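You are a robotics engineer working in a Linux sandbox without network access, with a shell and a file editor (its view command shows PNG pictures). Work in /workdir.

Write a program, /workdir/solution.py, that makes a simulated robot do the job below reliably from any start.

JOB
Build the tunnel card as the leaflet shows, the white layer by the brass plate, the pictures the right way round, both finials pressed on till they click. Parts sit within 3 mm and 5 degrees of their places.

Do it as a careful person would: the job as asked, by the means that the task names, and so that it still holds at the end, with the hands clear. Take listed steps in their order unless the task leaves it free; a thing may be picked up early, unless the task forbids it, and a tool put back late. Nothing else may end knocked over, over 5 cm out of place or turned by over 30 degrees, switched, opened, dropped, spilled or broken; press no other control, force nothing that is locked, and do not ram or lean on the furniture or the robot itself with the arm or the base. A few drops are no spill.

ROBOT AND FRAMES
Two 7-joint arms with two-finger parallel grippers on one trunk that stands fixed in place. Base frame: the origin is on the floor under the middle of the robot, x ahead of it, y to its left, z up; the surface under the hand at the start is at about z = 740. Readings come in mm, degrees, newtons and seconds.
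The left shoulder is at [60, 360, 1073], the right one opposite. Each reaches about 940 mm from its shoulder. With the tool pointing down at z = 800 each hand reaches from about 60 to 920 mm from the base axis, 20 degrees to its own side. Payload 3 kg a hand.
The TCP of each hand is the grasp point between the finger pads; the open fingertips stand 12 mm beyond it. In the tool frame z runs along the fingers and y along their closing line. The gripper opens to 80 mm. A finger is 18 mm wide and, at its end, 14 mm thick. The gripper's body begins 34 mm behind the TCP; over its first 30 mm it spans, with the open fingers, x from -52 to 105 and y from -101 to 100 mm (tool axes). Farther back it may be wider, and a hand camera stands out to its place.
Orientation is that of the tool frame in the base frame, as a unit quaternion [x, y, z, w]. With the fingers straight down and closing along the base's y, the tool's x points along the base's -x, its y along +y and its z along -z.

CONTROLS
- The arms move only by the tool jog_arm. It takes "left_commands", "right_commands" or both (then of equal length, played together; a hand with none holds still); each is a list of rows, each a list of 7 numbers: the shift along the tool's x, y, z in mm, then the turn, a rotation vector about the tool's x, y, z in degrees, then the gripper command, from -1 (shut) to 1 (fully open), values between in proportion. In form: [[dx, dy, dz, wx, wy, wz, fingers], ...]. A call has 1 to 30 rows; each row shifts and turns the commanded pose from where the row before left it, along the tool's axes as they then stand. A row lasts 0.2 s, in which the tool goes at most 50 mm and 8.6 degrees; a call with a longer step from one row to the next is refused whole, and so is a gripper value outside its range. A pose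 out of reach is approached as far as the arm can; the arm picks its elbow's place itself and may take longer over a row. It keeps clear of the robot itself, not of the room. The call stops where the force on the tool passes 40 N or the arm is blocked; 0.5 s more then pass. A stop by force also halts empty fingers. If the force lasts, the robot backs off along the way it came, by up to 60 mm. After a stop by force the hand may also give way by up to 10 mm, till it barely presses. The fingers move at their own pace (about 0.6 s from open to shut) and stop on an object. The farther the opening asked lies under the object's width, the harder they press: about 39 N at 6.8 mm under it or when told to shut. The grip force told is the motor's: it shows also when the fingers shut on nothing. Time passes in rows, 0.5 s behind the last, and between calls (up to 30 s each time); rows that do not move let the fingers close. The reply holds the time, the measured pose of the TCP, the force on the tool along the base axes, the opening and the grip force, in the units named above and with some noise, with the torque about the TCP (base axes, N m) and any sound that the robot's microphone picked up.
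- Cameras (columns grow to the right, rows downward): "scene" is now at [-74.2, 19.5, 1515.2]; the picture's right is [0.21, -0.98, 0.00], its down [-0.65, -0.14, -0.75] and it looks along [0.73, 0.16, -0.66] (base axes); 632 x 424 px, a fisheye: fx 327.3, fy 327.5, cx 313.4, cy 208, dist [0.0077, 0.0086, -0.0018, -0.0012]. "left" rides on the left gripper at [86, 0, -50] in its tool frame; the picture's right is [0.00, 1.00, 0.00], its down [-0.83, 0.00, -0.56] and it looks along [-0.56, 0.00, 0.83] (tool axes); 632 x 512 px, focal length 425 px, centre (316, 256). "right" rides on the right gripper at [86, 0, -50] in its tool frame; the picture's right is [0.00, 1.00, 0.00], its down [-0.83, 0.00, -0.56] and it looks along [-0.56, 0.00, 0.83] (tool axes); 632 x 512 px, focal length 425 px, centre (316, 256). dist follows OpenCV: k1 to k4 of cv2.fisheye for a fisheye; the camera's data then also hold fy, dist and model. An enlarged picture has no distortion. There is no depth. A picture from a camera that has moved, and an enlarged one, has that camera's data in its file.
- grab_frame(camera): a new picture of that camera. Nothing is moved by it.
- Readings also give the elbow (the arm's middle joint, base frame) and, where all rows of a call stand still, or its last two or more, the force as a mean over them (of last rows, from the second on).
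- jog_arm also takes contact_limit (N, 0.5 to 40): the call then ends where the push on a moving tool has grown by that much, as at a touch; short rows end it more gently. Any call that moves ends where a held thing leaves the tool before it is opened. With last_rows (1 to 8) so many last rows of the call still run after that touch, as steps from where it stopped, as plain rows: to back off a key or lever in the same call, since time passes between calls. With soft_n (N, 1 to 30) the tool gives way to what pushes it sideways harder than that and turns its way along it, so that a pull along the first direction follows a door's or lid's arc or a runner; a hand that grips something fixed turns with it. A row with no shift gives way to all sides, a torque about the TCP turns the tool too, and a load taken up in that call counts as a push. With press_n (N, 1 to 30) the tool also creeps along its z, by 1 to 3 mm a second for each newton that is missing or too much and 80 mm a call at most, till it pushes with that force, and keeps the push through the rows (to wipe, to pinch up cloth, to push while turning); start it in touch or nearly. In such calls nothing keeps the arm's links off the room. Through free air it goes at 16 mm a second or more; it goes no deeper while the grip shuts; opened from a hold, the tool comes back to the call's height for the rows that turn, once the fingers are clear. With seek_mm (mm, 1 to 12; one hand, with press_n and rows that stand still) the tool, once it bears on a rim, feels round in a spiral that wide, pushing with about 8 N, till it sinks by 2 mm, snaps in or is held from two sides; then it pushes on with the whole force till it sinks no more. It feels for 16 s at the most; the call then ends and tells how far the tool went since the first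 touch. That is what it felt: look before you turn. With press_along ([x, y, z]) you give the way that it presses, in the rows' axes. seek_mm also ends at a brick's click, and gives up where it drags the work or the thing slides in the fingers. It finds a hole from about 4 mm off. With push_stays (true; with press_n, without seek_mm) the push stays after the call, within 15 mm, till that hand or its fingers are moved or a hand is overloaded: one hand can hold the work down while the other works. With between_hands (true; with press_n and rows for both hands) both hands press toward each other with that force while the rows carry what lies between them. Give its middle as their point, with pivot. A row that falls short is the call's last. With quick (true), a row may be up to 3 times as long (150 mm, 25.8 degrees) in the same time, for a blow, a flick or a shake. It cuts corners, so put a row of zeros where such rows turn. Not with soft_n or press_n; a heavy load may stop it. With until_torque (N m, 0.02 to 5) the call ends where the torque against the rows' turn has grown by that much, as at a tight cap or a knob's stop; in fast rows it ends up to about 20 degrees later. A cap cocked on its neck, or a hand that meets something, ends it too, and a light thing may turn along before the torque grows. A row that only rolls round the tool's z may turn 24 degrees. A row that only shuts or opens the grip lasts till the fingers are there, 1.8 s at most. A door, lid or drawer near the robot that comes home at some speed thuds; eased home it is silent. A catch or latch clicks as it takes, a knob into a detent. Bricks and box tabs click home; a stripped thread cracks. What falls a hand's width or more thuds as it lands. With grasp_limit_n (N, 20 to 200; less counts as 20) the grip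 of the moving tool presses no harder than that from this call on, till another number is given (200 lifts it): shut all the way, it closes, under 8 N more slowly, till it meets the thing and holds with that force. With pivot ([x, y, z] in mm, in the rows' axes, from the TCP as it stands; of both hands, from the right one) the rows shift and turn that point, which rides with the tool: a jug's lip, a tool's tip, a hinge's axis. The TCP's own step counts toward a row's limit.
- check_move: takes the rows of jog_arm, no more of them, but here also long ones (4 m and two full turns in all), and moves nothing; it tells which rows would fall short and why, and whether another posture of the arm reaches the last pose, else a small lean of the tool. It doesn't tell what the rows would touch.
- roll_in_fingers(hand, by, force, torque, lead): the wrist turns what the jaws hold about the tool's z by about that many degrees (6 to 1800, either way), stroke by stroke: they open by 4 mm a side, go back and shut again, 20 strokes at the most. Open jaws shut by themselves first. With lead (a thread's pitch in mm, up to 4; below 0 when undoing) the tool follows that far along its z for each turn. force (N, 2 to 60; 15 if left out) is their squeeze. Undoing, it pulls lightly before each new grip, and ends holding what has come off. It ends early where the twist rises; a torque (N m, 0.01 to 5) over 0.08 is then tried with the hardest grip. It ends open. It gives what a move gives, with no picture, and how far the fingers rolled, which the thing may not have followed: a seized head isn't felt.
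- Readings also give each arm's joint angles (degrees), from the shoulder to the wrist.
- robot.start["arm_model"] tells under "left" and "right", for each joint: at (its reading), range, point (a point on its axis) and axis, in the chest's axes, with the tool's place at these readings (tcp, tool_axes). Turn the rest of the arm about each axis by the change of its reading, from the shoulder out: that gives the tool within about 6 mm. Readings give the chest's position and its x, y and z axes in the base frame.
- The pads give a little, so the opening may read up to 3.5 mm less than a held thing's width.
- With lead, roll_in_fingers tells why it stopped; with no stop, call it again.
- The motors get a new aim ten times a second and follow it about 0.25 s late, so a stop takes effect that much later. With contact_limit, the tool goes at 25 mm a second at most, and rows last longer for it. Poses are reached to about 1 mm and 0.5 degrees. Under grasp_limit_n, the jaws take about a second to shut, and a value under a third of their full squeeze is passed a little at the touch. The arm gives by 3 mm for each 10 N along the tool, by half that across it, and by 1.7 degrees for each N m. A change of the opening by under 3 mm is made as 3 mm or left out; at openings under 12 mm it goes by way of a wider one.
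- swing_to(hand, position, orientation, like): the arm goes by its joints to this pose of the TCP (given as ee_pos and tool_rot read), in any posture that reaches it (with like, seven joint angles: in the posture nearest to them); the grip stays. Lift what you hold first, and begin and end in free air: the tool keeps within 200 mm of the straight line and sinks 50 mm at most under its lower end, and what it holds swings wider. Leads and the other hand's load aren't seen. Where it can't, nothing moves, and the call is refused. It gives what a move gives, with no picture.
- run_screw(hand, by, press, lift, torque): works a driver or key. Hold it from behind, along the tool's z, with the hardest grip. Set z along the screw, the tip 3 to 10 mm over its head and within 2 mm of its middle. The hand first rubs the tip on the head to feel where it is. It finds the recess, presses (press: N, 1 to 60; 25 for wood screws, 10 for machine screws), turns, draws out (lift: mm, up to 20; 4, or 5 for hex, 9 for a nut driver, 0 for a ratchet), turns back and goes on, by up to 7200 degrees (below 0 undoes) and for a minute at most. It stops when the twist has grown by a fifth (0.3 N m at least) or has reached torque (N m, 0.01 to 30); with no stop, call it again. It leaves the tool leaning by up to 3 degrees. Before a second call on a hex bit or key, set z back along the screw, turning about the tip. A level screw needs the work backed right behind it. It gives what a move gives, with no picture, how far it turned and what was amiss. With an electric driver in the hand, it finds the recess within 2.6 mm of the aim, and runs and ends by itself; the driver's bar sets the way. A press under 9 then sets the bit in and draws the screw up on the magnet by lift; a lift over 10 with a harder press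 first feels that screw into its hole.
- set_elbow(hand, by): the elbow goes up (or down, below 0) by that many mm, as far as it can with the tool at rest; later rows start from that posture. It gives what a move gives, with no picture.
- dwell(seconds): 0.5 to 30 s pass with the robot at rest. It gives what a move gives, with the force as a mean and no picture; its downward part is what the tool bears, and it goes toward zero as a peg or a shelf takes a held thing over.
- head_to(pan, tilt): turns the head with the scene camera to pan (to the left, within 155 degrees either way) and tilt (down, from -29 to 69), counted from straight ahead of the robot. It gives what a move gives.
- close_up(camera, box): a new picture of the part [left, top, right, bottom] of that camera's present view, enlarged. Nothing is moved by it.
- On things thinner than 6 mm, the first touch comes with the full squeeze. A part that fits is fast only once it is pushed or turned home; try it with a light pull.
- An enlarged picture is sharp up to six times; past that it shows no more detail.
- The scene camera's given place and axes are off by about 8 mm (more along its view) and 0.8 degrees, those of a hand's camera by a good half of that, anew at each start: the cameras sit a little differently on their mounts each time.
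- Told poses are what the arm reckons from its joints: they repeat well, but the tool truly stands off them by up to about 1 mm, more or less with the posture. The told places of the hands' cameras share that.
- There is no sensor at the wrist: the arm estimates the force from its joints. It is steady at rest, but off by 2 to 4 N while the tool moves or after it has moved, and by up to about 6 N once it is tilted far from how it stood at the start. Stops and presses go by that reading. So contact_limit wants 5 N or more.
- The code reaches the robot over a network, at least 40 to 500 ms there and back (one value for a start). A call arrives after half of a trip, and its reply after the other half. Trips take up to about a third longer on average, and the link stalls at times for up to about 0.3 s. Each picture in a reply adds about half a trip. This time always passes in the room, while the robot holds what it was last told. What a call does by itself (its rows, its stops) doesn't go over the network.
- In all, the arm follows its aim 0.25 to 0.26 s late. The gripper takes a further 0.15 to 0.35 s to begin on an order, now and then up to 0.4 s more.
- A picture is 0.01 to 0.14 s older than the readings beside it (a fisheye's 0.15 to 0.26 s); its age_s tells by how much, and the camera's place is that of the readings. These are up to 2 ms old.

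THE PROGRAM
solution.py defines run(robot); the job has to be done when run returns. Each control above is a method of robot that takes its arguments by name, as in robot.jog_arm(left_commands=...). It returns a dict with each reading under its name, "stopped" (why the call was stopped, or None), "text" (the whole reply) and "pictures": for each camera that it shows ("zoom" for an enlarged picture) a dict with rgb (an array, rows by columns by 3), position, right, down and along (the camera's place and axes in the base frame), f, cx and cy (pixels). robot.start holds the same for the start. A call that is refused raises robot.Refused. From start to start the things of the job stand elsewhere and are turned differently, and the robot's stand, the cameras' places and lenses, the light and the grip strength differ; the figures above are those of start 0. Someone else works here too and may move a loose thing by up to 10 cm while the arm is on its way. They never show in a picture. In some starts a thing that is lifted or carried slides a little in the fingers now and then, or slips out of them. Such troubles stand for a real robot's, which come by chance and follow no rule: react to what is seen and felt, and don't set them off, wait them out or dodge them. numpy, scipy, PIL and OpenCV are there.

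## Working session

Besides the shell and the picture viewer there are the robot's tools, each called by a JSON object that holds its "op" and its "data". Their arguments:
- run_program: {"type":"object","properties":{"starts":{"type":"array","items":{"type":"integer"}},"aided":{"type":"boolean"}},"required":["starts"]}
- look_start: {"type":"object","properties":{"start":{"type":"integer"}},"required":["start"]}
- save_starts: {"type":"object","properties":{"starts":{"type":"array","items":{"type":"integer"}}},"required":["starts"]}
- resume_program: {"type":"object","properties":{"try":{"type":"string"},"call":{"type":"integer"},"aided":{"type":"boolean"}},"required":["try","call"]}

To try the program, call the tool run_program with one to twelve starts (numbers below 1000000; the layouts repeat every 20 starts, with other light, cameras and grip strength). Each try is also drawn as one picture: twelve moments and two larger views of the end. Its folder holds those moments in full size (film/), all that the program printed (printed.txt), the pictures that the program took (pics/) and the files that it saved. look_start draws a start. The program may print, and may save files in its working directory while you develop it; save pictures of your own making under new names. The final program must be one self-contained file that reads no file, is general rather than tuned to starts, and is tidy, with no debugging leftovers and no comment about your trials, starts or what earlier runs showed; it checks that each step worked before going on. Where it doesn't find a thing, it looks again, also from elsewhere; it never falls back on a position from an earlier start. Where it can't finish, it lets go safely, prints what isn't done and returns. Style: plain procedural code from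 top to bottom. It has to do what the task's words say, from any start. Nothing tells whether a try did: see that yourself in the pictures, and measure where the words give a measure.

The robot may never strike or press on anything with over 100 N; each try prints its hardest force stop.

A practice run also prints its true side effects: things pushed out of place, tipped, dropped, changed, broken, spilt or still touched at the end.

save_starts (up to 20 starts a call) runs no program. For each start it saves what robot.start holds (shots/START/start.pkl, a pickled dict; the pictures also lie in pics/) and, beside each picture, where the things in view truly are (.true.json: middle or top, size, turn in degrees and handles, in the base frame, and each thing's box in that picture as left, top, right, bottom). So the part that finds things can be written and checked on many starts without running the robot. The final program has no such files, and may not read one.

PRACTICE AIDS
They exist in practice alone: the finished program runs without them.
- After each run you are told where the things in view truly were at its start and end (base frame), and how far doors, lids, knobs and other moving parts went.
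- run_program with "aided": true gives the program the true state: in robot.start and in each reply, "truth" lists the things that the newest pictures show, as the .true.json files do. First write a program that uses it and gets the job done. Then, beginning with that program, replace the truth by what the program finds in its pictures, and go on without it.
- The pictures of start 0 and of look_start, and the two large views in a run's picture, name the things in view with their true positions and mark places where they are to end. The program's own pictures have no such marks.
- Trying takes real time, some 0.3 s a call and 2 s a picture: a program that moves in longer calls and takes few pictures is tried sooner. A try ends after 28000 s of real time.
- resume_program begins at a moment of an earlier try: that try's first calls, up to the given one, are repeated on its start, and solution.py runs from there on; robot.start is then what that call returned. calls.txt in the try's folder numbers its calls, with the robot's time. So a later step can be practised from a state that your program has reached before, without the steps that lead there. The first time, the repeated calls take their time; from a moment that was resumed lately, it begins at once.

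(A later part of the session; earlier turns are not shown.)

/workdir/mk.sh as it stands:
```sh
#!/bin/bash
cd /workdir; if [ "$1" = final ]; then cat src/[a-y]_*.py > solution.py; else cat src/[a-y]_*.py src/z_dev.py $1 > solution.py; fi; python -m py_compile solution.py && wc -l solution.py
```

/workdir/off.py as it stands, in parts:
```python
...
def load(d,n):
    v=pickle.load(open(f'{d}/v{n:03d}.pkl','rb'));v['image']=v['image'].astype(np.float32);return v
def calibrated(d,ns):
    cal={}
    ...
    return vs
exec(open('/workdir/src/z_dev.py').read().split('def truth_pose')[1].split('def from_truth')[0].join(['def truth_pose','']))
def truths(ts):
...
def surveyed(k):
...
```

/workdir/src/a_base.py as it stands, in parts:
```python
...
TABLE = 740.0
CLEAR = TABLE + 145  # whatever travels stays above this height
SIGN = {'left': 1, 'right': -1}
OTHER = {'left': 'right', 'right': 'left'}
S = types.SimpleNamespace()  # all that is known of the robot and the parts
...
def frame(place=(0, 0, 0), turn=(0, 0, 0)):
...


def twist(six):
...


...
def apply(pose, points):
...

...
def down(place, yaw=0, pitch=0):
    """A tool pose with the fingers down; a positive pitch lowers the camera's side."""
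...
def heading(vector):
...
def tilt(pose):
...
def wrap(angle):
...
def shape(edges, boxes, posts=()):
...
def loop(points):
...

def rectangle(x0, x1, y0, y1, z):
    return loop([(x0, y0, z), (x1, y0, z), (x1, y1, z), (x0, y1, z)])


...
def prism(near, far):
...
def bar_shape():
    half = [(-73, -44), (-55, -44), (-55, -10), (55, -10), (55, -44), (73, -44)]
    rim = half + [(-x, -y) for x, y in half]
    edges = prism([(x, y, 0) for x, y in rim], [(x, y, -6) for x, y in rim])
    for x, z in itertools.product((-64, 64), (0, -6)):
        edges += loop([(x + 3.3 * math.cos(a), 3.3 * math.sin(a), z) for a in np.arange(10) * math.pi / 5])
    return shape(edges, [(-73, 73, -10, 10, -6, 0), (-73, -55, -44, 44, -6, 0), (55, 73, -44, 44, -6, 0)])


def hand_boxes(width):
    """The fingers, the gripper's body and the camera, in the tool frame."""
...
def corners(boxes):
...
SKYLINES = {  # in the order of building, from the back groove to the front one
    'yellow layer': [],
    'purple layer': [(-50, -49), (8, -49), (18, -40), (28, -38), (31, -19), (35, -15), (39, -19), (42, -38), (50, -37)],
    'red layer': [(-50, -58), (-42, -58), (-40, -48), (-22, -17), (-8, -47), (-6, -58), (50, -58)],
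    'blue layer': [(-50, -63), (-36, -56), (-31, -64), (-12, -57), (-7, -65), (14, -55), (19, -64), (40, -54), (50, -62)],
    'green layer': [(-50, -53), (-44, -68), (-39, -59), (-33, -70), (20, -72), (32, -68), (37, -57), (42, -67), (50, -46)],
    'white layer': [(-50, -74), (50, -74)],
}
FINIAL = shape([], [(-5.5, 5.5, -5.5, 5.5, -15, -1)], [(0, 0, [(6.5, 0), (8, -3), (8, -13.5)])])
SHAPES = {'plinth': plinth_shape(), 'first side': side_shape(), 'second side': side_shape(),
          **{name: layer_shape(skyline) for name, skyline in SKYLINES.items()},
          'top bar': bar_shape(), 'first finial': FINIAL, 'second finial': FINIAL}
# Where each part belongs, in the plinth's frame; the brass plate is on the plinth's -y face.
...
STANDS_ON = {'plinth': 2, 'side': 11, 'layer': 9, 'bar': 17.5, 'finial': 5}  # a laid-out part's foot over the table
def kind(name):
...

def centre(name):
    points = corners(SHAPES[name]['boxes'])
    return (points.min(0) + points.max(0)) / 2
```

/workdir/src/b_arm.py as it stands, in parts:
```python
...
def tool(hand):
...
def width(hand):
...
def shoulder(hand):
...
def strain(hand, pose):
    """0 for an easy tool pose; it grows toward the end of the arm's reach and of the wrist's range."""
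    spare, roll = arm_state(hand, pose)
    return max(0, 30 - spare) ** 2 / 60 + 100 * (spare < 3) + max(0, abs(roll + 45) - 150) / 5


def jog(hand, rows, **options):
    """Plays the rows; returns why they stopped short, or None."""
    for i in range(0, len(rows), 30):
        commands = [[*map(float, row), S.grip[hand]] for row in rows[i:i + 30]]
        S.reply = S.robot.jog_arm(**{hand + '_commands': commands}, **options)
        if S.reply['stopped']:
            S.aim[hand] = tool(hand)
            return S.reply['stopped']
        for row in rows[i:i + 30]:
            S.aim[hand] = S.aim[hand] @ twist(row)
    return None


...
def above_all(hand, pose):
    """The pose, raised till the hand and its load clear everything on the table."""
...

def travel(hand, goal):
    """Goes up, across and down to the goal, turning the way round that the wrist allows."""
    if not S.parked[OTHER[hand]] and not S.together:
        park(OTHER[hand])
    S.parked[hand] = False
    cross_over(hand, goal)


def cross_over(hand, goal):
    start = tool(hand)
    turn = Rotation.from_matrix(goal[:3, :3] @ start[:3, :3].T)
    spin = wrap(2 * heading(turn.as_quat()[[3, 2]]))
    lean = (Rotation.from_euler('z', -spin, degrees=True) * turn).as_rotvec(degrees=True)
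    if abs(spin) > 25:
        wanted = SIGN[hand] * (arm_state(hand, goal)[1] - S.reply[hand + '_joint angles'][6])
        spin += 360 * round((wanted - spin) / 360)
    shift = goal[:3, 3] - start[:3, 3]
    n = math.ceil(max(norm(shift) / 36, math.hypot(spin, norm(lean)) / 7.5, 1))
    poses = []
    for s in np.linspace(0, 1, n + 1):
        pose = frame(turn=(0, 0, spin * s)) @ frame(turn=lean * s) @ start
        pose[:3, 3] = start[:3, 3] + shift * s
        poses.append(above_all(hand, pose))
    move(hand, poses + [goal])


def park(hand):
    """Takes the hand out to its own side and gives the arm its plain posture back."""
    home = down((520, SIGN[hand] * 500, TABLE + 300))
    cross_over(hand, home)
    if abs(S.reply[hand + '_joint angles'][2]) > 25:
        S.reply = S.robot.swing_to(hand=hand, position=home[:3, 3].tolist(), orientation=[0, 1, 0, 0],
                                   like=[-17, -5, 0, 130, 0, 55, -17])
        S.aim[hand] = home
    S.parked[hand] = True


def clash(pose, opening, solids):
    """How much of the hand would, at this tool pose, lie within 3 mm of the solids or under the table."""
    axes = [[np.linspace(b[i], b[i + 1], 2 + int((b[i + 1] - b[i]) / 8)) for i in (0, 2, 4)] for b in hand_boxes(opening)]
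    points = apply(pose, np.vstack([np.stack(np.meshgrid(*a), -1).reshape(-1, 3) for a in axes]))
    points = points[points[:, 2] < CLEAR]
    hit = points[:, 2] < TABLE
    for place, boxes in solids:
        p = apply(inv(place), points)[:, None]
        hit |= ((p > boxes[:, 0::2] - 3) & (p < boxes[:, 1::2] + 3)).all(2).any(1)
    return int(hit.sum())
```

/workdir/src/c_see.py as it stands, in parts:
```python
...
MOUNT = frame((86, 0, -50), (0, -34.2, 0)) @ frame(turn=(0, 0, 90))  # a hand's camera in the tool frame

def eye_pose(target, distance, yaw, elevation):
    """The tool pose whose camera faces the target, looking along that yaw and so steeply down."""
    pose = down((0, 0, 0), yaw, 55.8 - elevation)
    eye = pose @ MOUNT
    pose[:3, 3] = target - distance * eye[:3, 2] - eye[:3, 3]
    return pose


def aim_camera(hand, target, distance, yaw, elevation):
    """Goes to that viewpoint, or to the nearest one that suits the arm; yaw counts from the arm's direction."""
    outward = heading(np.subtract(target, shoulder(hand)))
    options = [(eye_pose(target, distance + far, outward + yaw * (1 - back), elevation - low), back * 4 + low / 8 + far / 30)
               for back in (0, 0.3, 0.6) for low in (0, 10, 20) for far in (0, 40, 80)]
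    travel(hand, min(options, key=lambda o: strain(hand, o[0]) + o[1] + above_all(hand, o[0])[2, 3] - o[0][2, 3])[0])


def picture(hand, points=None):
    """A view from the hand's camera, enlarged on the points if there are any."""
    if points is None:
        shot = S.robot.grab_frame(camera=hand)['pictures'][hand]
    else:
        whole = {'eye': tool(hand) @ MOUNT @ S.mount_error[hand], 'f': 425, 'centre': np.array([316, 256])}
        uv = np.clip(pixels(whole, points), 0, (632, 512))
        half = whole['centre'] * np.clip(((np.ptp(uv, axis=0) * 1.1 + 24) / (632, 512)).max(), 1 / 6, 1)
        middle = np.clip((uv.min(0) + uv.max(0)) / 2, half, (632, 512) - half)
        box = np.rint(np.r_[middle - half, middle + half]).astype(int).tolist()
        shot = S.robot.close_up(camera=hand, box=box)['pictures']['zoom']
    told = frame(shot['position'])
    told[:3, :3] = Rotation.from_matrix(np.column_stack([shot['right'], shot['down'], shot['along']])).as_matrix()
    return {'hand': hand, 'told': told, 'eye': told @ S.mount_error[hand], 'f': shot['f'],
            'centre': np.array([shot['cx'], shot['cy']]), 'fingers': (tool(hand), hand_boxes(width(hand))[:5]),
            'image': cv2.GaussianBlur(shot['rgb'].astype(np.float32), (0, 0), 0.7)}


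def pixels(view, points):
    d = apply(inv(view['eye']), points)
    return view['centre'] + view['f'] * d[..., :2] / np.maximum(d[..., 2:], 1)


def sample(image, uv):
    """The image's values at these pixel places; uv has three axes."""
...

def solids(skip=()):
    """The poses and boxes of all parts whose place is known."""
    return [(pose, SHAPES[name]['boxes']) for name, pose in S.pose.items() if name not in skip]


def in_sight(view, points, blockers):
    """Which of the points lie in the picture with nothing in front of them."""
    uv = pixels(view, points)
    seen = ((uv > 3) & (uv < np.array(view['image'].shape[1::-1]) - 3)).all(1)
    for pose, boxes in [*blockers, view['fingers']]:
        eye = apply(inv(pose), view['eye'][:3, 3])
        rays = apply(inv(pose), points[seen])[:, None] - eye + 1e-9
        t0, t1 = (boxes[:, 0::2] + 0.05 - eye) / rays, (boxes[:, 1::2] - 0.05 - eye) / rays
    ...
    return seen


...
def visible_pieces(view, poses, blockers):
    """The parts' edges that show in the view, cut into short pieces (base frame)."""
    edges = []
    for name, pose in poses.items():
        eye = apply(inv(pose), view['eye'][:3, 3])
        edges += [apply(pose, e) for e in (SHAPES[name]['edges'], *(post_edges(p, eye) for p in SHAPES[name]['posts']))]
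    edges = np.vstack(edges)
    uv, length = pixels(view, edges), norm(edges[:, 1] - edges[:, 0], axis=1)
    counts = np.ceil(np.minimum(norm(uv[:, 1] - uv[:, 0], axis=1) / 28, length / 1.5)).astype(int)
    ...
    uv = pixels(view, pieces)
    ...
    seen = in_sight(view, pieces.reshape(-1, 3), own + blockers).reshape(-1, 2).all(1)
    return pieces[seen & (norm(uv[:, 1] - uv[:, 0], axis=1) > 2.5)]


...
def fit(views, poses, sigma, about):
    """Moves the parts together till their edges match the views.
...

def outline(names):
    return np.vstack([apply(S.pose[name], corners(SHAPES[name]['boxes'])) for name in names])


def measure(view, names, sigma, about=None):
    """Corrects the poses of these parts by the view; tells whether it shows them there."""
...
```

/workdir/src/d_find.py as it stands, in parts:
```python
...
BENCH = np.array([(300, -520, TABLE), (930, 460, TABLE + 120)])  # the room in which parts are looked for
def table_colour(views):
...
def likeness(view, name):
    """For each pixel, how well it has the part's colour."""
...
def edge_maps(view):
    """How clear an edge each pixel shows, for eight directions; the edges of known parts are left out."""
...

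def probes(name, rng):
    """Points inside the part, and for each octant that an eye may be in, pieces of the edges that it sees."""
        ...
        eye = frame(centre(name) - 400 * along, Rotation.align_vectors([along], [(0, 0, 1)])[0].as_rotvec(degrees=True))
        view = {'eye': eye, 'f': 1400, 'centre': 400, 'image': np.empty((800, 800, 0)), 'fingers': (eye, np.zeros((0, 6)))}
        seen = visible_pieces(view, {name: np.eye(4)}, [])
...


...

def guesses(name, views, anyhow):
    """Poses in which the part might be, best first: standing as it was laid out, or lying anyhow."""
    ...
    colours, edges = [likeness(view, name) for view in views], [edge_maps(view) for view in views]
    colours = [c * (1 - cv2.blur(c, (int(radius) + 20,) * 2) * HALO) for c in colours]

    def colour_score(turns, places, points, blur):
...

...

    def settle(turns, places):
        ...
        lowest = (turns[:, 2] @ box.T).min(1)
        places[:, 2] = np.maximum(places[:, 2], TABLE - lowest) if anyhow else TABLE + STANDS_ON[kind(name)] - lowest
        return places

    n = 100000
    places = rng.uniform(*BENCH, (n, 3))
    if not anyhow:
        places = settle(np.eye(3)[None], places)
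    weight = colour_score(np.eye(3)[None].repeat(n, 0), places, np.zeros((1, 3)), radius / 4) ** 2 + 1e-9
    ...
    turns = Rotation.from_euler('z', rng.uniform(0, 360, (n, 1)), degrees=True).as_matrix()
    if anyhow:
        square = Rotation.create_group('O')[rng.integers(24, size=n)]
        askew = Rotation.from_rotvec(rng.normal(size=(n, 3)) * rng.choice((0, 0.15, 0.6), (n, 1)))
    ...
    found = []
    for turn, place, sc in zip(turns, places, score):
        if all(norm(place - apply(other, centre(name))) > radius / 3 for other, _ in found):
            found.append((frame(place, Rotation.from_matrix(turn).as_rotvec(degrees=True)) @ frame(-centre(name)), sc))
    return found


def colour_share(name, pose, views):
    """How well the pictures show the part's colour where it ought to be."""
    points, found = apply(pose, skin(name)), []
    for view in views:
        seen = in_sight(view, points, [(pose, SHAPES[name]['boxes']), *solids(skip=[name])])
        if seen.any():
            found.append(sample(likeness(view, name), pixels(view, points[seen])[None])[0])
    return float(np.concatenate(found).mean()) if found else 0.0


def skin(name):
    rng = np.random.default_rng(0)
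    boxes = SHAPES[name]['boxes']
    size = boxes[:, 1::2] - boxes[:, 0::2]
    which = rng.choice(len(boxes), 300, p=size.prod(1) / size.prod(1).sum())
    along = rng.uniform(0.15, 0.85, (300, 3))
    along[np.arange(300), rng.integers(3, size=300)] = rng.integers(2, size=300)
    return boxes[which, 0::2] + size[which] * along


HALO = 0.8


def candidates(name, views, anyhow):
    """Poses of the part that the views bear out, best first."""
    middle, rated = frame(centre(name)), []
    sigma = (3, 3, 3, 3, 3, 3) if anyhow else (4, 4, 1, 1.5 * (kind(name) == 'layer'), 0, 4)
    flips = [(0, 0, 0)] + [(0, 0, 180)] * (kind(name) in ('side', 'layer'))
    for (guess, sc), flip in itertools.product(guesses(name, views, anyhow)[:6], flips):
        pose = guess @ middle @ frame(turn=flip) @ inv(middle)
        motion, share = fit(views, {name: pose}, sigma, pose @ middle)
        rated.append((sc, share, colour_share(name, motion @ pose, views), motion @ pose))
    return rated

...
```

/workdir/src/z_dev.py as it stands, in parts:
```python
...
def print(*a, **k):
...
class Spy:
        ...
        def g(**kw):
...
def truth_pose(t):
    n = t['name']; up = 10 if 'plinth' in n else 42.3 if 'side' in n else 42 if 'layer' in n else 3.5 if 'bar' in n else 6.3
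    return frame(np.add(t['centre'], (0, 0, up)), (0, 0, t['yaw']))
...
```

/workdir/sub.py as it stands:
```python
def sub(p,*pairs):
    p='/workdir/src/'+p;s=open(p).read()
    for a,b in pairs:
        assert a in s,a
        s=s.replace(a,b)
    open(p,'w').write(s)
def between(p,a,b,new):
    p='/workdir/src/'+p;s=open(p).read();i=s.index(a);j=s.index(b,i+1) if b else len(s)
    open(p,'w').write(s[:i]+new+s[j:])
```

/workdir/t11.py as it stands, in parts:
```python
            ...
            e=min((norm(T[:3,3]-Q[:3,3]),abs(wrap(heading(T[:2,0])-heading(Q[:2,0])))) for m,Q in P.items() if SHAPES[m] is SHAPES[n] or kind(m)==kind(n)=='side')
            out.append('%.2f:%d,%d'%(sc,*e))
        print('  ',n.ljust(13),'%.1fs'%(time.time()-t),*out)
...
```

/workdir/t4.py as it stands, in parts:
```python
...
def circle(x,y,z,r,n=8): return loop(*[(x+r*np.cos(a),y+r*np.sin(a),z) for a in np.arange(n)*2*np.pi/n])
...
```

View /workdir/v/m.png

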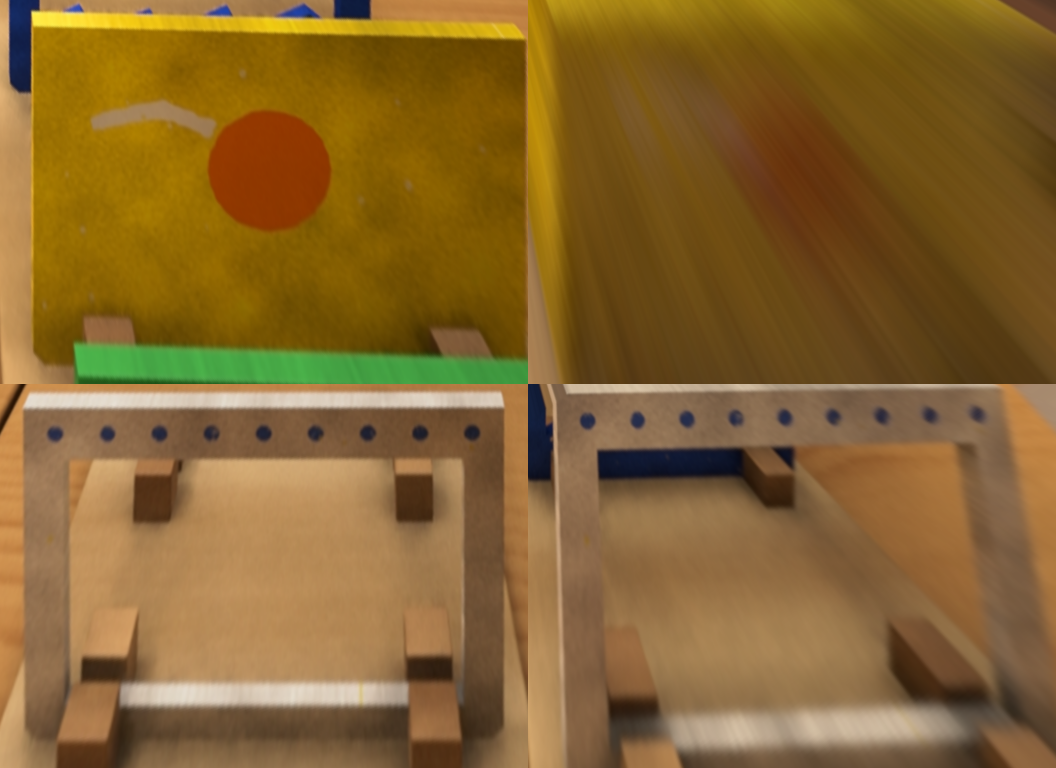

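```bash
cd /workdir && cp -r src v/src_old && python - <<'E'
from sub import *
sub('a_base.py',
("CLEAR = TABLE + 145","CLEAR = TABLE + 150"),
('''def rectangle(''','''def circle(u, v, radius, n):
    return [(u + radius * math.cos(a), v + radius * math.sin(a)) for a in np.arange(n) * 2 * math.pi / n]


def rectangle('''),
('''    edges = []
    for rim in rims:
        edges += prism([(x, -1.5, z) for x, z in rim], [(x, 1.5, z) for x, z in rim])
''','''    edges = []
    for rim in rims:
        edges += prism([(x, -1.5, z) for x, z in rim], [(x, 1.5, z) for x, z in rim])
    for figure, y in itertools.product(() if skyline else (SUN, CLOUD), (-1.5, 1.5)):
        edges += loop([(x, y, z) for x, z in figure])
'''),
("loop([(x + 3.3 * math.cos(a), 3.3 * math.sin(a), z) for a in np.arange(10) * math.pi / 5])","loop([(*point, z) for point in circle(x, 0, 3.3, 10)])"),
("FINIAL = shape([], [(-5.5, 5.5, -5.5, 5.5, -15, -1)], [(0, 0, [(6.5, 0), (8, -3), (8, -13.5)])])",
"""SUN = circle(-2.4, -34.2, 15, 16)
CLOUD = [(-45.7, -22.2), (-28.4, -17.7), (-15.5, -22.3), (-17, -26.6), (-29.1, -22.2), (-45, -25.4)]
FINIAL = shape(loop([(*point, -15) for point in circle(0, 0, 3.75, 10)]), [(-5.6, 5.6, -5.6, 5.6, -15, -1.5)],
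               [(0, 0, [(6.6, -1.5), (8.05, -4.2), (8.05, -15)])])"""),
('''

STANDS_ON''','''
STANDS_ON'''),
('''def centre(name):
    points = corners(SHAPES[name]['boxes'])
    return (points.min(0) + points.max(0)) / 2
''','''def centre(name):
    points = corners(SHAPES[name]['boxes'])
    return (points.min(0) + points.max(0)) / 2


def skin(name, n):
    """Points strewn over the part's faces."""
    rng, boxes = np.random.default_rng(0), SHAPES[name]['boxes']
    size = boxes[:, 1::2] - boxes[:, 0::2]
    which = rng.choice(len(boxes), n, p=size.prod(1) / size.prod(1).sum())
    along = rng.uniform(0.15, 0.85, (n, 3))
    along[np.arange(n), rng.integers(3, size=n)] = rng.integers(2, size=n)
    return boxes[which, 0::2] + size[which] * along


def outline(names):
    return np.vstack([apply(S.pose[name], corners(SHAPES[name]['boxes'])) for name in names])


def solids(skip=()):
    """The poses and boxes of all parts whose place is known."""
    return [(pose, SHAPES[name]['boxes']) for name, pose in S.pose.items() if name not in skip]
'''))
sub('b_arm.py',
('''            S.aim[hand] = tool(hand)
            return S.reply['stopped']
        for row in rows[i:i + 30]:
            S.aim[hand] = S.aim[hand] @ twist(row)
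''','''            return S.reply['stopped']
'''),
("        S.aim[hand] = home\n",""),
('''        S.reply = S.robot.jog_arm(**{hand + '_commands': commands}, **options)
''','''        S.reply = S.robot.jog_arm(**{hand + '_commands': commands}, **options)
        S.clicked |= 'snap' in S.reply['text']
        if S.held[hand]:
            S.pose[S.held[hand]] = tool(hand) @ S.hold[hand]
'''),
('''    return max(0, 30 - spare) ** 2 / 60 + 100 * (spare < 3) + max(0, abs(roll + 45) - 150) / 5
''','''    cramped = max(0, 250 - norm(apply(pose, (0, 0, -207))[:2])) + max(0, spare - 430)
    return max(0, 30 - spare) ** 2 / 60 + 100 * (spare < 3) + max(0, abs(roll + 45) - 150) / 5 + cramped / 4
'''),
('''    """0 for an easy tool pose; it grows toward the end of the arm's reach and of the wrist's range."""''','''    """0 for an easy tool pose; it grows toward the trunk, the end of the arm's reach and that of the wrist's range."""'''),
('''    if not S.parked[OTHER[hand]] and not S.together:
        park(OTHER[hand])
    S.parked[hand] = False
    cross_over(hand, goal)


def cross_over(hand, goal):
''','''    start = tool(hand)
'''))
sub('b_arm.py',
('''def travel(hand, goal):
    """Goes up, across and down to the goal, turning the way round that the wrist allows."""
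    start = tool(hand)
    start = tool(hand)
''','''def cross_over(hand, goal):
    """Goes up, across and down to the goal, turning the way round that the wrist allows."""
    S.parked[hand], start = False, tool(hand)
'''),
('''    home = down((520, SIGN[hand] * 500, TABLE + 300))
''','''    if S.parked[hand]:
        return
    home = down((520, SIGN[hand] * 500, TABLE + 300))
'''),
('''def clash(''','''def travel(hand, goal):
    park(OTHER[hand])
    cross_over(hand, goal)


def arm_gap(hand, pose):
    """How far the arm would, at this tool pose, be from the other arm as that now stands."""
    def links(pose, elbow):
        wrist = apply(pose, (0, 0, -207))
        return np.vstack([np.linspace(pose[:3, 3], wrist, 3), np.linspace(wrist, elbow, 4)])
    own = links(pose, (shoulder(hand) + pose[:3, 3]) / 2 + (-100, 0, 300))
    return norm(own[:, None] - links(tool(OTHER[hand]), S.reply[OTHER[hand] + '_elbow']), axis=2).min()


def clash('''))
between('c_see.py','def eye_pose','def pixels','''def eye_pose(target, distance, yaw, elevation):
    """The tool pose whose camera faces the target, looking along that yaw and so steeply down."""
    pose = down((0, 0, 0), yaw, 55.8 - elevation)
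    eye = pose @ MOUNT
    pose[:3, 3] = target - distance * eye[:3, 2] - eye[:3, 3]
    return pose


def view_from(hand, pose):
    """The data of the hand's camera at this tool pose, and the hands that may stand in its way."""
    hands = [(pose, hand_boxes(width(hand))[:5]), (tool(OTHER[hand]), hand_boxes(width(OTHER[hand])))]
    return {'hand': hand, 'eye': pose @ MOUNT @ S.mount_error[hand], 'f': 425, 'centre': np.array([316, 256]),
            'size': np.array([632, 512]), 'hands': hands}


def picture(hand, points=None):
    """A view from the hand's camera, enlarged on the points if there are any."""
    view = view_from(hand, tool(hand))
    if points is None:
        shot = S.robot.grab_frame(camera=hand)['pictures'][hand]
    else:
        uv = np.clip(pixels(view, points), 0, view['size'])
        least = max(1 / 6, 85 / norm(points - view['eye'][:3, 3], axis=1).min())
        half = view['centre'] * min(1, max(least, *(np.ptp(uv, axis=0) * 1.1 + 30) / view['size']))
        middle = np.clip((uv.min(0) + uv.max(0)) / 2, half, view['size'] - half)
        box = np.rint(np.r_[middle - half, middle + half]).astype(int).tolist()
        shot = S.robot.close_up(camera=hand, box=box)['pictures']['zoom']
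    told = frame(shot['position'])
    told[:3, :3] = Rotation.from_matrix(np.column_stack([shot['right'], shot['down'], shot['along']])).as_matrix()
    return {**view, 'told': told, 'eye': told @ S.mount_error[hand], 'f': shot['f'],
            'centre': np.array([shot['cx'], shot['cy']]), 'size': np.array(shot['rgb'].shape[1::-1]),
            'image': cv2.GaussianBlur(shot['rgb'].astype(np.float32), (0, 0), 0.7)}


def viewpoint(hand, names, distance, wish):
    """The tool pose that suits the arm, shows most of the parts, and meets the wish (a cost of yaw and elevation)."""
    points = np.vstack([apply(S.pose[name], skin(name, 20)) for name in names])
    target, options = (points.min(0) + points.max(0)) / 2, []
    outward = heading(target - shoulder(hand))
    for turn, elevation, far in itertools.product(range(-105, 106, 15), (30, 42, 54, 66), (0, 60)):
        wanted = eye_pose(target, distance + far, outward + turn, elevation)
        pose = above_all(hand, wanted)
        beyond = apply(pose, corners(hand_boxes(80)))[:, 0].max() - S.back
        cost = strain(hand, pose) + wish(outward + turn, elevation) + abs(turn) / 100 + far / 60
        cost += (pose[2, 3] - wanted[2, 3]) / 20 + max(0, beyond) / 3 + max(0, 250 - arm_gap(hand, pose)) / 3
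        options.append((cost + 10 * (1 - in_sight(view_from(hand, pose), points, solids(skip=names)).mean()), pose))
    return min(options, key=lambda option: option[0])[1]


def look_round(hand, names, distance, count):
    """Enlarged views of the parts from so many different sides."""
    park(OTHER[hand])
    views = []

    def wish(yaw, elevation):
        return abs(elevation - 54) / 20 + sum(max(0, 55 - abs(wrap(yaw - heading(view['eye'][:, 2])))) / 8 for view in views)

    for _ in range(count):
        cross_over(hand, viewpoint(hand, names, distance, wish))
        views.append(picture(hand, outline(names)))
    return views


''')
sub('c_see.py',('''def solids(skip=()):
    """The poses and boxes of all parts whose place is known."""
    return [(pose, SHAPES[name]['boxes']) for name, pose in S.pose.items() if name not in skip]


''',''),
("(uv < np.array(view['image'].shape[1::-1]) - 3)","(uv < view['size'] - 3)"),
("[*blockers, view['fingers']]","blockers + view['hands']"),
("norm(uv[:, 1] - uv[:, 0], axis=1) > 2.5","norm(uv[:, 1] - uv[:, 0], axis=1) > 1.5"))
between('c_see.py','def outline',None,'''def measure(views, names, sigma, about=None, least=0.6):
    """Corrects the poses of these parts by the views; tells whether they show them there."""
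    poses = {name: S.pose[name] for name in names}
    motion, share = fit(views, poses, sigma, poses[names[0]] if about is None else about)
    if share < least:
        return False
    S.pose.update({name: motion @ pose for name, pose in poses.items()})
    return True
''')
sub('d_find.py',
("'image': np.empty((800, 800, 0)), 'fingers': (eye, np.zeros((0, 6)))}","'size': 800, 'hands': []}"),
("def guesses(name, views, anyhow):","def guesses(name, views, anyhow, hints):"),
('''    colours = [c * (1 - cv2.blur(c, (int(radius) + 20,) * 2) * HALO) for c in colours]
''','''    colours = [c * (1 - 0.8 * cv2.blur(c, (int(radius) + 20,) * 2)) for c in colours]
'''),
('''    if anyhow:
        square''','''    for i, hint in enumerate(hints):
        near = slice(i, n // 3, len(hints))
        count = len(places[near])
        places[near] = apply(hint, centre(name)) + rng.normal(size=(count, 3)) * (45, 45, 0)
        if not anyhow:
            turns[near] = Rotation.from_euler('z', rng.normal(heading(hint[:, 0]), 5, (count, 1)), degrees=True).as_matrix()
    if anyhow:
        square'''),
('''    for turn, place, sc in zip(turns, places, score):
        if all(norm(place - apply(other, centre(name))) > radius / 3 for other, _ in found):
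            found.append((frame(place, Rotation.from_matrix(turn).as_rotvec(degrees=True)) @ frame(-centre(name)), sc))
    return found
''','''    for turn, place in zip(turns, places):
        if all(norm(place - apply(other, centre(name))) > max(radius / 3, 14) for other in found):
            found.append(frame(place, Rotation.from_matrix(turn).as_rotvec(degrees=True)) @ frame(-centre(name)))
    return found
'''))
between('d_find.py','def colour_share',None,'''def colour_share(name, pose, views):
    """How well the pictures show the part's colour where it ought to be."""
    points, found = apply(pose, skin(name, 300)), []
    for view in views:
        seen = in_sight(view, points, [(pose, SHAPES[name]['boxes']), *solids(skip=[name])])
        if seen.any():
            found.append(sample(likeness(view, name), pixels(view, points[seen])[None])[0])
    return float(np.concatenate(found).mean()) if found else 0.0


def best_fit(name, guess, views, sigma, flips):
    """Fits the part near the guess, also turned end for end; returns the best pose and how well the views bear it out."""
    middle, options = frame(centre(name)), []
    for flip in [(0, 0, 0), *flips]:
        pose = guess @ middle @ frame(turn=flip) @ inv(middle)
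        motion, share = fit(views, {name: pose}, sigma, pose @ middle)
        as_laid_out = pose[2, 2] + pose[0, 1] * (kind(name) == 'layer')
        options.append((share + 0.02 * as_laid_out, motion @ pose, share))
    _, pose, share = max(options, key=lambda option: option[0])
    return pose, share - max(0, 0.3 - colour_share(name, pose, views))


def candidates(name, views, anyhow, hints=()):
    """Poses of the part that the views bear out, each with its rating, best first."""
    sigma = (3, 3, 3, 3, 3, 3) if anyhow else (4, 4, 1, 1.5 * (kind(name) == 'layer'), 0, 4)
    flips = [(0, 0, 180)] * (kind(name) in ('side', 'layer')) + [(180, 0, 0), (0, 180, 0)] * anyhow
    if kind(name) == 'finial':
        sigma, flips = (2, 2, 3, 9 * anyhow, 9 * anyhow, 0), [(180, 0, 0)]
    twins = [pose for other, pose in S.pose.items() if other != name and kind(other) == kind(name)]
    free = [pose for pose in guesses(name, views, anyhow, hints) if all(norm(pose[:3, 3] - twin[:3, 3]) > 12 for twin in twins)]
    rated = [best_fit(name, guess, views, sigma, flips) for guess in free[:5]]
    return sorted([(pose, share - 0.02 * rank) for rank, (pose, share) in enumerate(rated)], key=lambda option: -option[1])
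''')
E
cat > t12.py <<'E'
from off import *
import sys
names=sys.argv[1].split(',');ks=[int(k) for k in sys.argv[2].split(',')]
for k in ks:
    vs,P,pl=surveyed(k);vs=vs[:8];S.table_colour={h:table_colour([v for v in vs if v['hand']==h]) for h in SIGN}
    order=['plinth','red layer','green layer','yellow layer','blue layer','purple layer','white layer','top bar','first side','second side','first finial','second finial']
    S.pose={m:P[m] for m in order if m not in names and order.index(m)<order.index(names[0])}
    for n in names:
        t=time.time();g=candidates(n,vs,False,[p for m,p in S.pose.items() if kind(m)==kind(n)!='finial']);out=[]
        for T,sh in g[:3]:
            e=min((norm(apply(T,centre(n))-apply(Q,centre(n))),abs(wrap(heading(T[:2,0])-heading(Q[:2,0]))) if kind(n)!='finial' else tilt(T)) for m,Q in P.items() if SHAPES[m] is SHAPES[n] or kind(m)==kind(n)=='side')
            out.append('%.2f:%d,%d'%(sh,*e))
        if g:S.pose[n]=g[0][0]
        print(k,n.ljust(13),'%.0fs'%(time.time()-t),*out,flush=True)
E
python - <<'E'
s=open('/workdir/off.py').read()
s=s.replace("v['image']=v['image'].astype(np.float32);return v\ndef calibrated","v['image']=v['image'].astype(np.float32);v.setdefault('size',np.array(v['image'].shape[1::-1]));v.setdefault('hands',[v.get('fingers')]);return v\ndef calibrated")
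open('/workdir/off.py','w').write(s)
from sub import *
sub('z_dev.py',("else 6.3","else 7.8"))
E
./mk.sh final; export OMP_NUM_THREADS=1 OPENBLAS_NUM_THREADS=1
python t12.py 'white layer,first finial,second finial' 20,21,22,23,24,25,26,27,28,29 > v/1.txt & python t12.py 'white layer,first finial,second finial' 31,32,33,34,35,36,37,38,39 > v/2.txt; wait; cat v/1.txt v/2.txt
```

```text
943 solution.py
20 white layer   8s 0.85:0,0 0.80:710,149 0.73:714,1
20 first finial  7s 0.98:1,0 0.96:1,0 0.69:286,0
20 second finial 7s 0.98:1,0 0.79:286,180
21 white layer   8s 0.89:2,179 0.72:726,25 0.55:258,2
21 first finial  7s 0.89:1,0 0.84:197,0
21 second finial 6s 0.90:196,0 0.79:193,0
22 white layer   9s 0.84:1,0 0.69:392,7 0.64:267,8
22 first finial  7s 0.94:1,0 0.86:1,0
22 second finial 7s 0.90:252,0 0.86:1,0
23 white layer   8s 0.96:0,0 0.78:759,0 0.64:742,37
23 first finial  6s 0.97:0,0
23 second finial 7s 0.96:0,0 0.80:184,180
24 white layer   9s 0.90:2,0 0.63:371,4 0.59:836,11
24 first finial  7s 0.88:1,0 0.83:1,0
24 second finial 6s 0.88:1,0 0.71:237,0
25 white layer   8s 0.96:1,0 0.64:356,18 0.59:265,8
25 first finial  7s 0.93:1,0 0.92:0,0 0.88:199,0
25 second finial 7s 0.92:0,0 0.90:199,0
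26 white layer   8s 0.87:0,0 0.60:702,126 0.59:259,8
26 first finial  7s 0.92:2,0 0.79:1,0 0.76:122,180
26 second finial 7s 0.82:122,179 0.79:1,0
27 white layer   9s 0.91:1,0 0.68:423,176 0.60:749,175
27 first finial  7s 0.99:1,0
27 second finial 7s 0.99:1,0
28 white layer   9s 0.62:346,7 0.62:872,5 0.58:254,7
28 first finial  8s 0.89:1,0 0.84:1,0 0.76:235,180
28 second finial 7s 0.84:1,0 0.74:236,180 0.74:124,0
29 white layer   9s 0.68:827,25 0.66:299,3 0.63:386,8
29 first finial  7s 0.96:2,0 0.88:1,0 0.73:239,180
29 second finial 7s 0.90:1,0 0.70:236,0
31 white layer   8s 0.74:839,17 0.68:316,6 0.60:107,6
31 first finial  7s 0.92:1,0 0.90:0,0
31 second finial 7s 0.91:0,0
32 white layer   8s 0.93:1,0 0.64:262,1 0.61:241,0
32 first finial  7s 0.95:1,0 0.83:193,0 0.69:186,0
32 second finial 7s 0.85:193,0 0.75:132,0 0.71:186,0
33 white layer   8s 0.86:1,0 0.65:285,15 0.58:832,4
33 first finial  7s 0.98:1,0 0.94:1,0
33 second finial 7s 0.96:1,0
34 white layer   8s 0.89:2,0 0.76:401,4 0.58:425,41
34 first finial  7s 0.97:1,0 0.97:0,0
34 second finial 6s 0.98:0,0 0.83:279,0
35 white layer   8s 0.93:0,0 0.67:725,24 0.56:259,7
35 first finial  7s 0.97:2,0 0.88:0,0 0.84:281,0
35 second finial 7s 0.89:0,0 0.86:281,0
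36 white layer   9s 0.92:0,0 0.60:719,54 0.55:377,7
36 first finial  7s 0.98:0,0 0.97:0,0
36 second finial 7s 0.99:0,0
37 white layer   8s 0.94:1,0 0.53:234,5 0.50:750,62
37 first finial  7s 0.98:1,0 0.97:0,0
37 second finial 7s 0.99:0,0 0.75:140,0
38 white layer   9s 0.91:1,0 0.63:353,3 0.56:797,0
38 first finial  8s 0.86:1,0 0.73:1,0
38 second finial 7s 0.72:1,0
39 white layer   9s 0.91:1,0 0.72:711,4 0.70:723,37
39 first finial  7s 0.84:0,0 0.81:1,0
39 second finial 7s 0.84:1,0 0.76:242,180
```

```bash
cd /workdir && python - <<'E'
from sub import *
between('d_find.py','def probes','def colour_share','''def depth_map(view):
    """For each pixel, how far off the nearest known part or hand is."""
    depth = np.full(view['size'][::-1], 9999, np.float32)
    for pose, boxes in solids() + view['hands']:
        for box in boxes:
            points = apply(pose, corners([box]))
            distances = apply(inv(view['eye']), points)[:, 2]
            if distances.min() > 10:
                covered = cv2.fillConvexPoly(np.zeros(depth.shape, np.uint8), cv2.convexHull(pixels(view, points).astype(np.int32)), 1)
                depth[(covered > 0) & (depth > distances.mean())] = distances.mean()
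    return depth


def probes(name):
    """For each octant that an eye may be in, the ends of pieces of the part's edges that it sees."""
    pieces = []
    for signs in itertools.product((-1, 1), repeat=3):
        along = -np.array(signs) / math.sqrt(3)
        eye = frame(centre(name) - 400 * along, Rotation.align_vectors([along], [(0, 0, 1)])[0].as_rotvec(degrees=True))
        seen = visible_pieces({'eye': eye, 'f': 1400, 'centre': 400, 'size': 800, 'hands': []}, {name: np.eye(4)}, [])
        pieces.append(seen[np.linspace(0, len(seen) - 1, 56).astype(int)].reshape(-1, 3))
    return np.array(pieces) - centre(name)


def look_up(view, image, turns, places, points):
    """The sum and count of the image's values under the points of many trial poses.

    If the image has channels, the points go in pairs, and each pair is looked up in the channel of its direction.
    """
    eye = inv(view['eye']).astype(np.float32)
    d = points.astype(np.float32) @ (eye[:3, :3] @ turns.astype(np.float32)).transpose(0, 2, 1)
    d += apply(eye, places).astype(np.float32)[:, None]
    uv = d[..., :2] * (np.float32(view['f']) / np.maximum(d[..., 2:], 1)) + view['centre'].astype(np.float32)
    channel = 0
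    if image.ndim == 3:
        run, uv, d = uv[:, 1::2] - uv[:, 0::2], (uv[:, 1::2] + uv[:, 0::2]) / 2, d[:, 0::2]
        channel = np.rint(np.arctan2(run[..., 1], run[..., 0]) * (8 / math.pi)).astype(int) % 8
    u, v = uv[..., 0].astype(int), uv[..., 1].astype(int)
    shown = (u > 0) & (v > 0) & (u < image.shape[1]) & (v < image.shape[0])
    u, v = u * shown, v * shown
    shown &= d[..., 2] < view['depth'][v, u] + 10
    return (np.atleast_3d(image)[v, u, channel] * shown).sum(1), shown.sum(1)


def mean_over(readings, least):
    """The mean of what look_up read in several views, counting at least so many points."""
    total, count = np.sum(readings, axis=0)
    return total / np.maximum(count, least)


def guesses(name, views, anyhow, hints):
    """Poses in which the part might be, best first: standing as it was laid out, or lying anyhow.

    Many trial poses are strewn over the bench, most where its colour shows and near the hints.
    Those that lie best on its colour and on edges are varied, in ever smaller steps.
    """
    views = [{**view, 'depth': depth_map(view)} for view in views]
    inside, pieces = skin(name, 32) - centre(name), probes(name)
    box = corners(SHAPES[name]['boxes']) - centre(name)
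    box = corners([np.column_stack([box.min(0), box.max(0)]).ravel()])
    radius, enough = norm(box[0]), min(2, len(views))
    colours, edges = [likeness(view, name) for view in views], [edge_maps(view) for view in views]
    colours = [c * (1 - 0.8 * cv2.blur(c, (int(radius) + 20,) * 2)) for c in colours]

    def colour_score(turns, places, points, blur):
        return mean_over([look_up(view, cv2.GaussianBlur(c, (0, 0), blur), turns, places, points)
                          for view, c in zip(views, colours)], len(points) * enough)

    def edge_score(turns, places, reach):
        readings, disc = [], cv2.getStructuringElement(cv2.MORPH_ELLIPSE, (reach * 2 - 1,) * 2)
        for view, e in zip(views, edges):
            e = cv2.GaussianBlur(cv2.dilate(e, disc), (0, 0), reach / 2)
            e -= 0.7 * cv2.blur(e.mean(2), (25, 25))[..., None]
            octant = (np.einsum('nij,ni->nj', turns, view['eye'][:3, 3] - places) > 0) @ (4, 2, 1)
            readings.append(look_up(view, e, turns, places, pieces[octant]))
        return mean_over(readings, 56 * enough)

    def settle(turns, places):
        """Lifts the trial poses out of the table; a standing part has its known height."""
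        lowest = (turns[:, 2] @ box.T).min(1)
        places[:, 2] = np.maximum(places[:, 2], TABLE - lowest) if anyhow else TABLE + STANDS_ON[kind(name)] - lowest
        return places

    n, rng = 90000, S.rng
    places = settle(np.eye(3)[None], rng.uniform(*BENCH, (n, 3)))
    weight = colour_score(np.eye(3)[None].repeat(n, 0), places, np.zeros((1, 3)), radius / 4) ** 2 + 1e-9
    places = places[rng.choice(n, n, p=weight / weight.sum())] + rng.normal(size=(n, 3)) * radius / 8
    yaws = rng.uniform(0, 360, n)
    for i, hint in enumerate(hints):
        near = np.arange(i, n // 3, len(hints))
        places[near, :2] = apply(hint, centre(name))[:2] + rng.normal(size=(len(near), 2)) * 45
        yaws[near] = rng.normal(heading(hint[:, 0]), 5, len(near))
    turns = Rotation.from_euler('z', yaws[:, None], degrees=True).as_matrix()
    if anyhow:
        square = Rotation.create_group('O')[rng.integers(24, size=n)]
        askew = Rotation.from_rotvec(rng.normal(size=(n, 3)) * rng.choice((0, 0.15, 0.6), (n, 1)))
        turns = Rotation.from_euler('z', rng.uniform(0, 7, (n, 1))).as_matrix() @ (square * askew).as_matrix()
        places[:, 2] -= 120 * (rng.random(n) < 0.4)
    places = settle(turns, places)
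    best = np.argsort(-colour_score(turns, places, inside[:12], 4) - 0.1 * rng.random(n))[:n // 3]
    turns, places = turns[best], places[best]
    for reach in (8, 6, 5, 4, 3, 2, 2):
        if reach < 8:
            fresh = (np.arange(len(places) * 30) % 30 > 0)[:, None]
            change = rng.normal(size=(len(fresh), 6)) * fresh * reach * rng.uniform(0.3, 1.1, (len(fresh), 1))
            change[:, 3:] *= np.array((anyhow, anyhow, 1)) / max(radius, 30)
            turns = Rotation.from_rotvec(change[:, 3:]).as_matrix() @ turns.repeat(30, 0)
            places = settle(turns, places.repeat(30, 0) + change[:, :3])
        order = np.argsort(-edge_score(turns, places, reach) - 0.7 * colour_score(turns, places, inside, reach / 2))
        cells = np.rint(np.hstack([places / 12, turns[:, :, 2] * 2, turns[:, :, 0] * 2 * (radius > 20)]))[order]
        order = order[np.sort(np.unique(cells, axis=0, return_index=True)[1])]
        regions = np.rint(places[order, :2] / (radius + 10)) @ (1, 1000)
        rank = np.array([np.sum(regions[:i] == region) for i, region in enumerate(regions[:3000])])
        best = order[:3000][rank < reach * 3][:reach * 45]
        turns, places = turns[best], places[best]
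    found = []
    for turn, place in zip(turns, places):
        if all(norm(place - apply(other, centre(name))) > max(radius / 3, 14) for other in found):
            found.append(frame(place, Rotation.from_matrix(turn).as_rotvec(degrees=True)) @ frame(-centre(name)))
    return found


''')
sub('d_find.py',("places = settle(np.eye(3)[None], rng.uniform(*BENCH, (n, 3)))","places = rng.uniform(*BENCH, (n, 3))\n    if not anyhow:\n        places = settle(np.eye(3)[None], places)"))
E
echo "S.rng=np.random.default_rng(0)" >> off.py
./mk.sh final; export OMP_NUM_THREADS=1 OPENBLAS_NUM_THREADS=1
python t12.py 'white layer,first finial,second finial' 20,21,22,26,28,29 > v/1.txt & python t12.py 'white layer,first finial,second finial' 31,32,35,38,39,25 > v/2.txt; wait; cat v/1.txt v/2.txt
```

```text
961 solution.py
20 white layer   9s 0.91:0,0 0.79:707,0 0.63:442,7
20 first finial  8s 0.98:1,0 0.96:1,0 0.82:286,180
20 second finial 7s 0.98:1,0 0.76:202,0 0.72:285,0
21 white layer   10s 0.86:2,0 0.64:458,0 0.59:349,5
21 first finial  7s 0.92:2,0 0.91:1,0 0.82:197,179
21 second finial 7s 0.89:1,0 0.82:194,0 0.77:194,0
22 white layer   10s 0.84:1,0 0.71:392,7 0.63:281,83
22 first finial  8s 0.95:1,0 0.88:251,0 0.87:1,0
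22 second finial 7s 0.90:251,0 0.88:1,0 0.79:147,180
26 white layer   10s 0.86:0,0 0.64:336,3 0.62:336,4
26 first finial  7s 0.93:2,0 0.81:203,180 0.78:1,0
26 second finial 7s 0.83:203,180 0.81:1,0 0.80:121,180
28 white layer   9s 0.84:0,0 0.61:346,172 0.57:176,8
28 first finial  8s 0.88:1,0 0.83:1,0 0.75:235,180
28 second finial 7s 0.84:1,0 0.75:235,180 0.74:263,180
29 white layer   10s 0.89:0,0 0.67:392,3 0.66:752,23
29 first finial  8s 0.96:2,0 0.88:1,0 0.76:233,0
29 second finial 7s 0.89:1,0 0.81:233,0 0.74:165,0
31 white layer   9s 0.87:0,0 0.75:735,7 0.68:316,6
31 first finial  7s 0.92:1,0 0.89:0,0 0.72:132,0
31 second finial 7s 0.91:0,0 0.77:133,179 0.75:279,0
32 white layer   10s 0.93:1,0 0.68:358,2 0.65:270,11
32 first finial  7s 0.95:1,0 0.91:3,180 0.81:193,0
32 second finial 7s 0.93:3,180 0.78:192,0 0.72:132,0
35 white layer   10s 0.92:0,0 0.65:701,3 0.54:360,4
35 first finial  8s 0.96:2,0 0.92:280,0 0.87:0,0
35 second finial 8s 0.94:280,0 0.90:0,0 0.77:201,180
38 white layer   10s 0.91:1,0 0.64:716,16 0.58:701,59
38 first finial  8s 0.86:1,0 0.76:1,0 0.68:273,0
38 second finial 8s 0.72:1,0 0.68:272,0 0.68:190,0
39 white layer   9s 0.89:1,0 0.70:410,95 0.61:428,7
39 first finial  8s 0.85:0,0 0.83:1,0 0.73:243,180
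39 second finial 7s 0.85:1,0 0.72:246,179 0.69:240,0
25 white layer   10s 0.96:1,0 0.63:711,1 0.62:355,17
25 first finial  8s 0.93:1,0 0.91:0,0 0.88:199,0
25 second finial 7s 0.92:0,0 0.90:199,0 0.70:112,0
```

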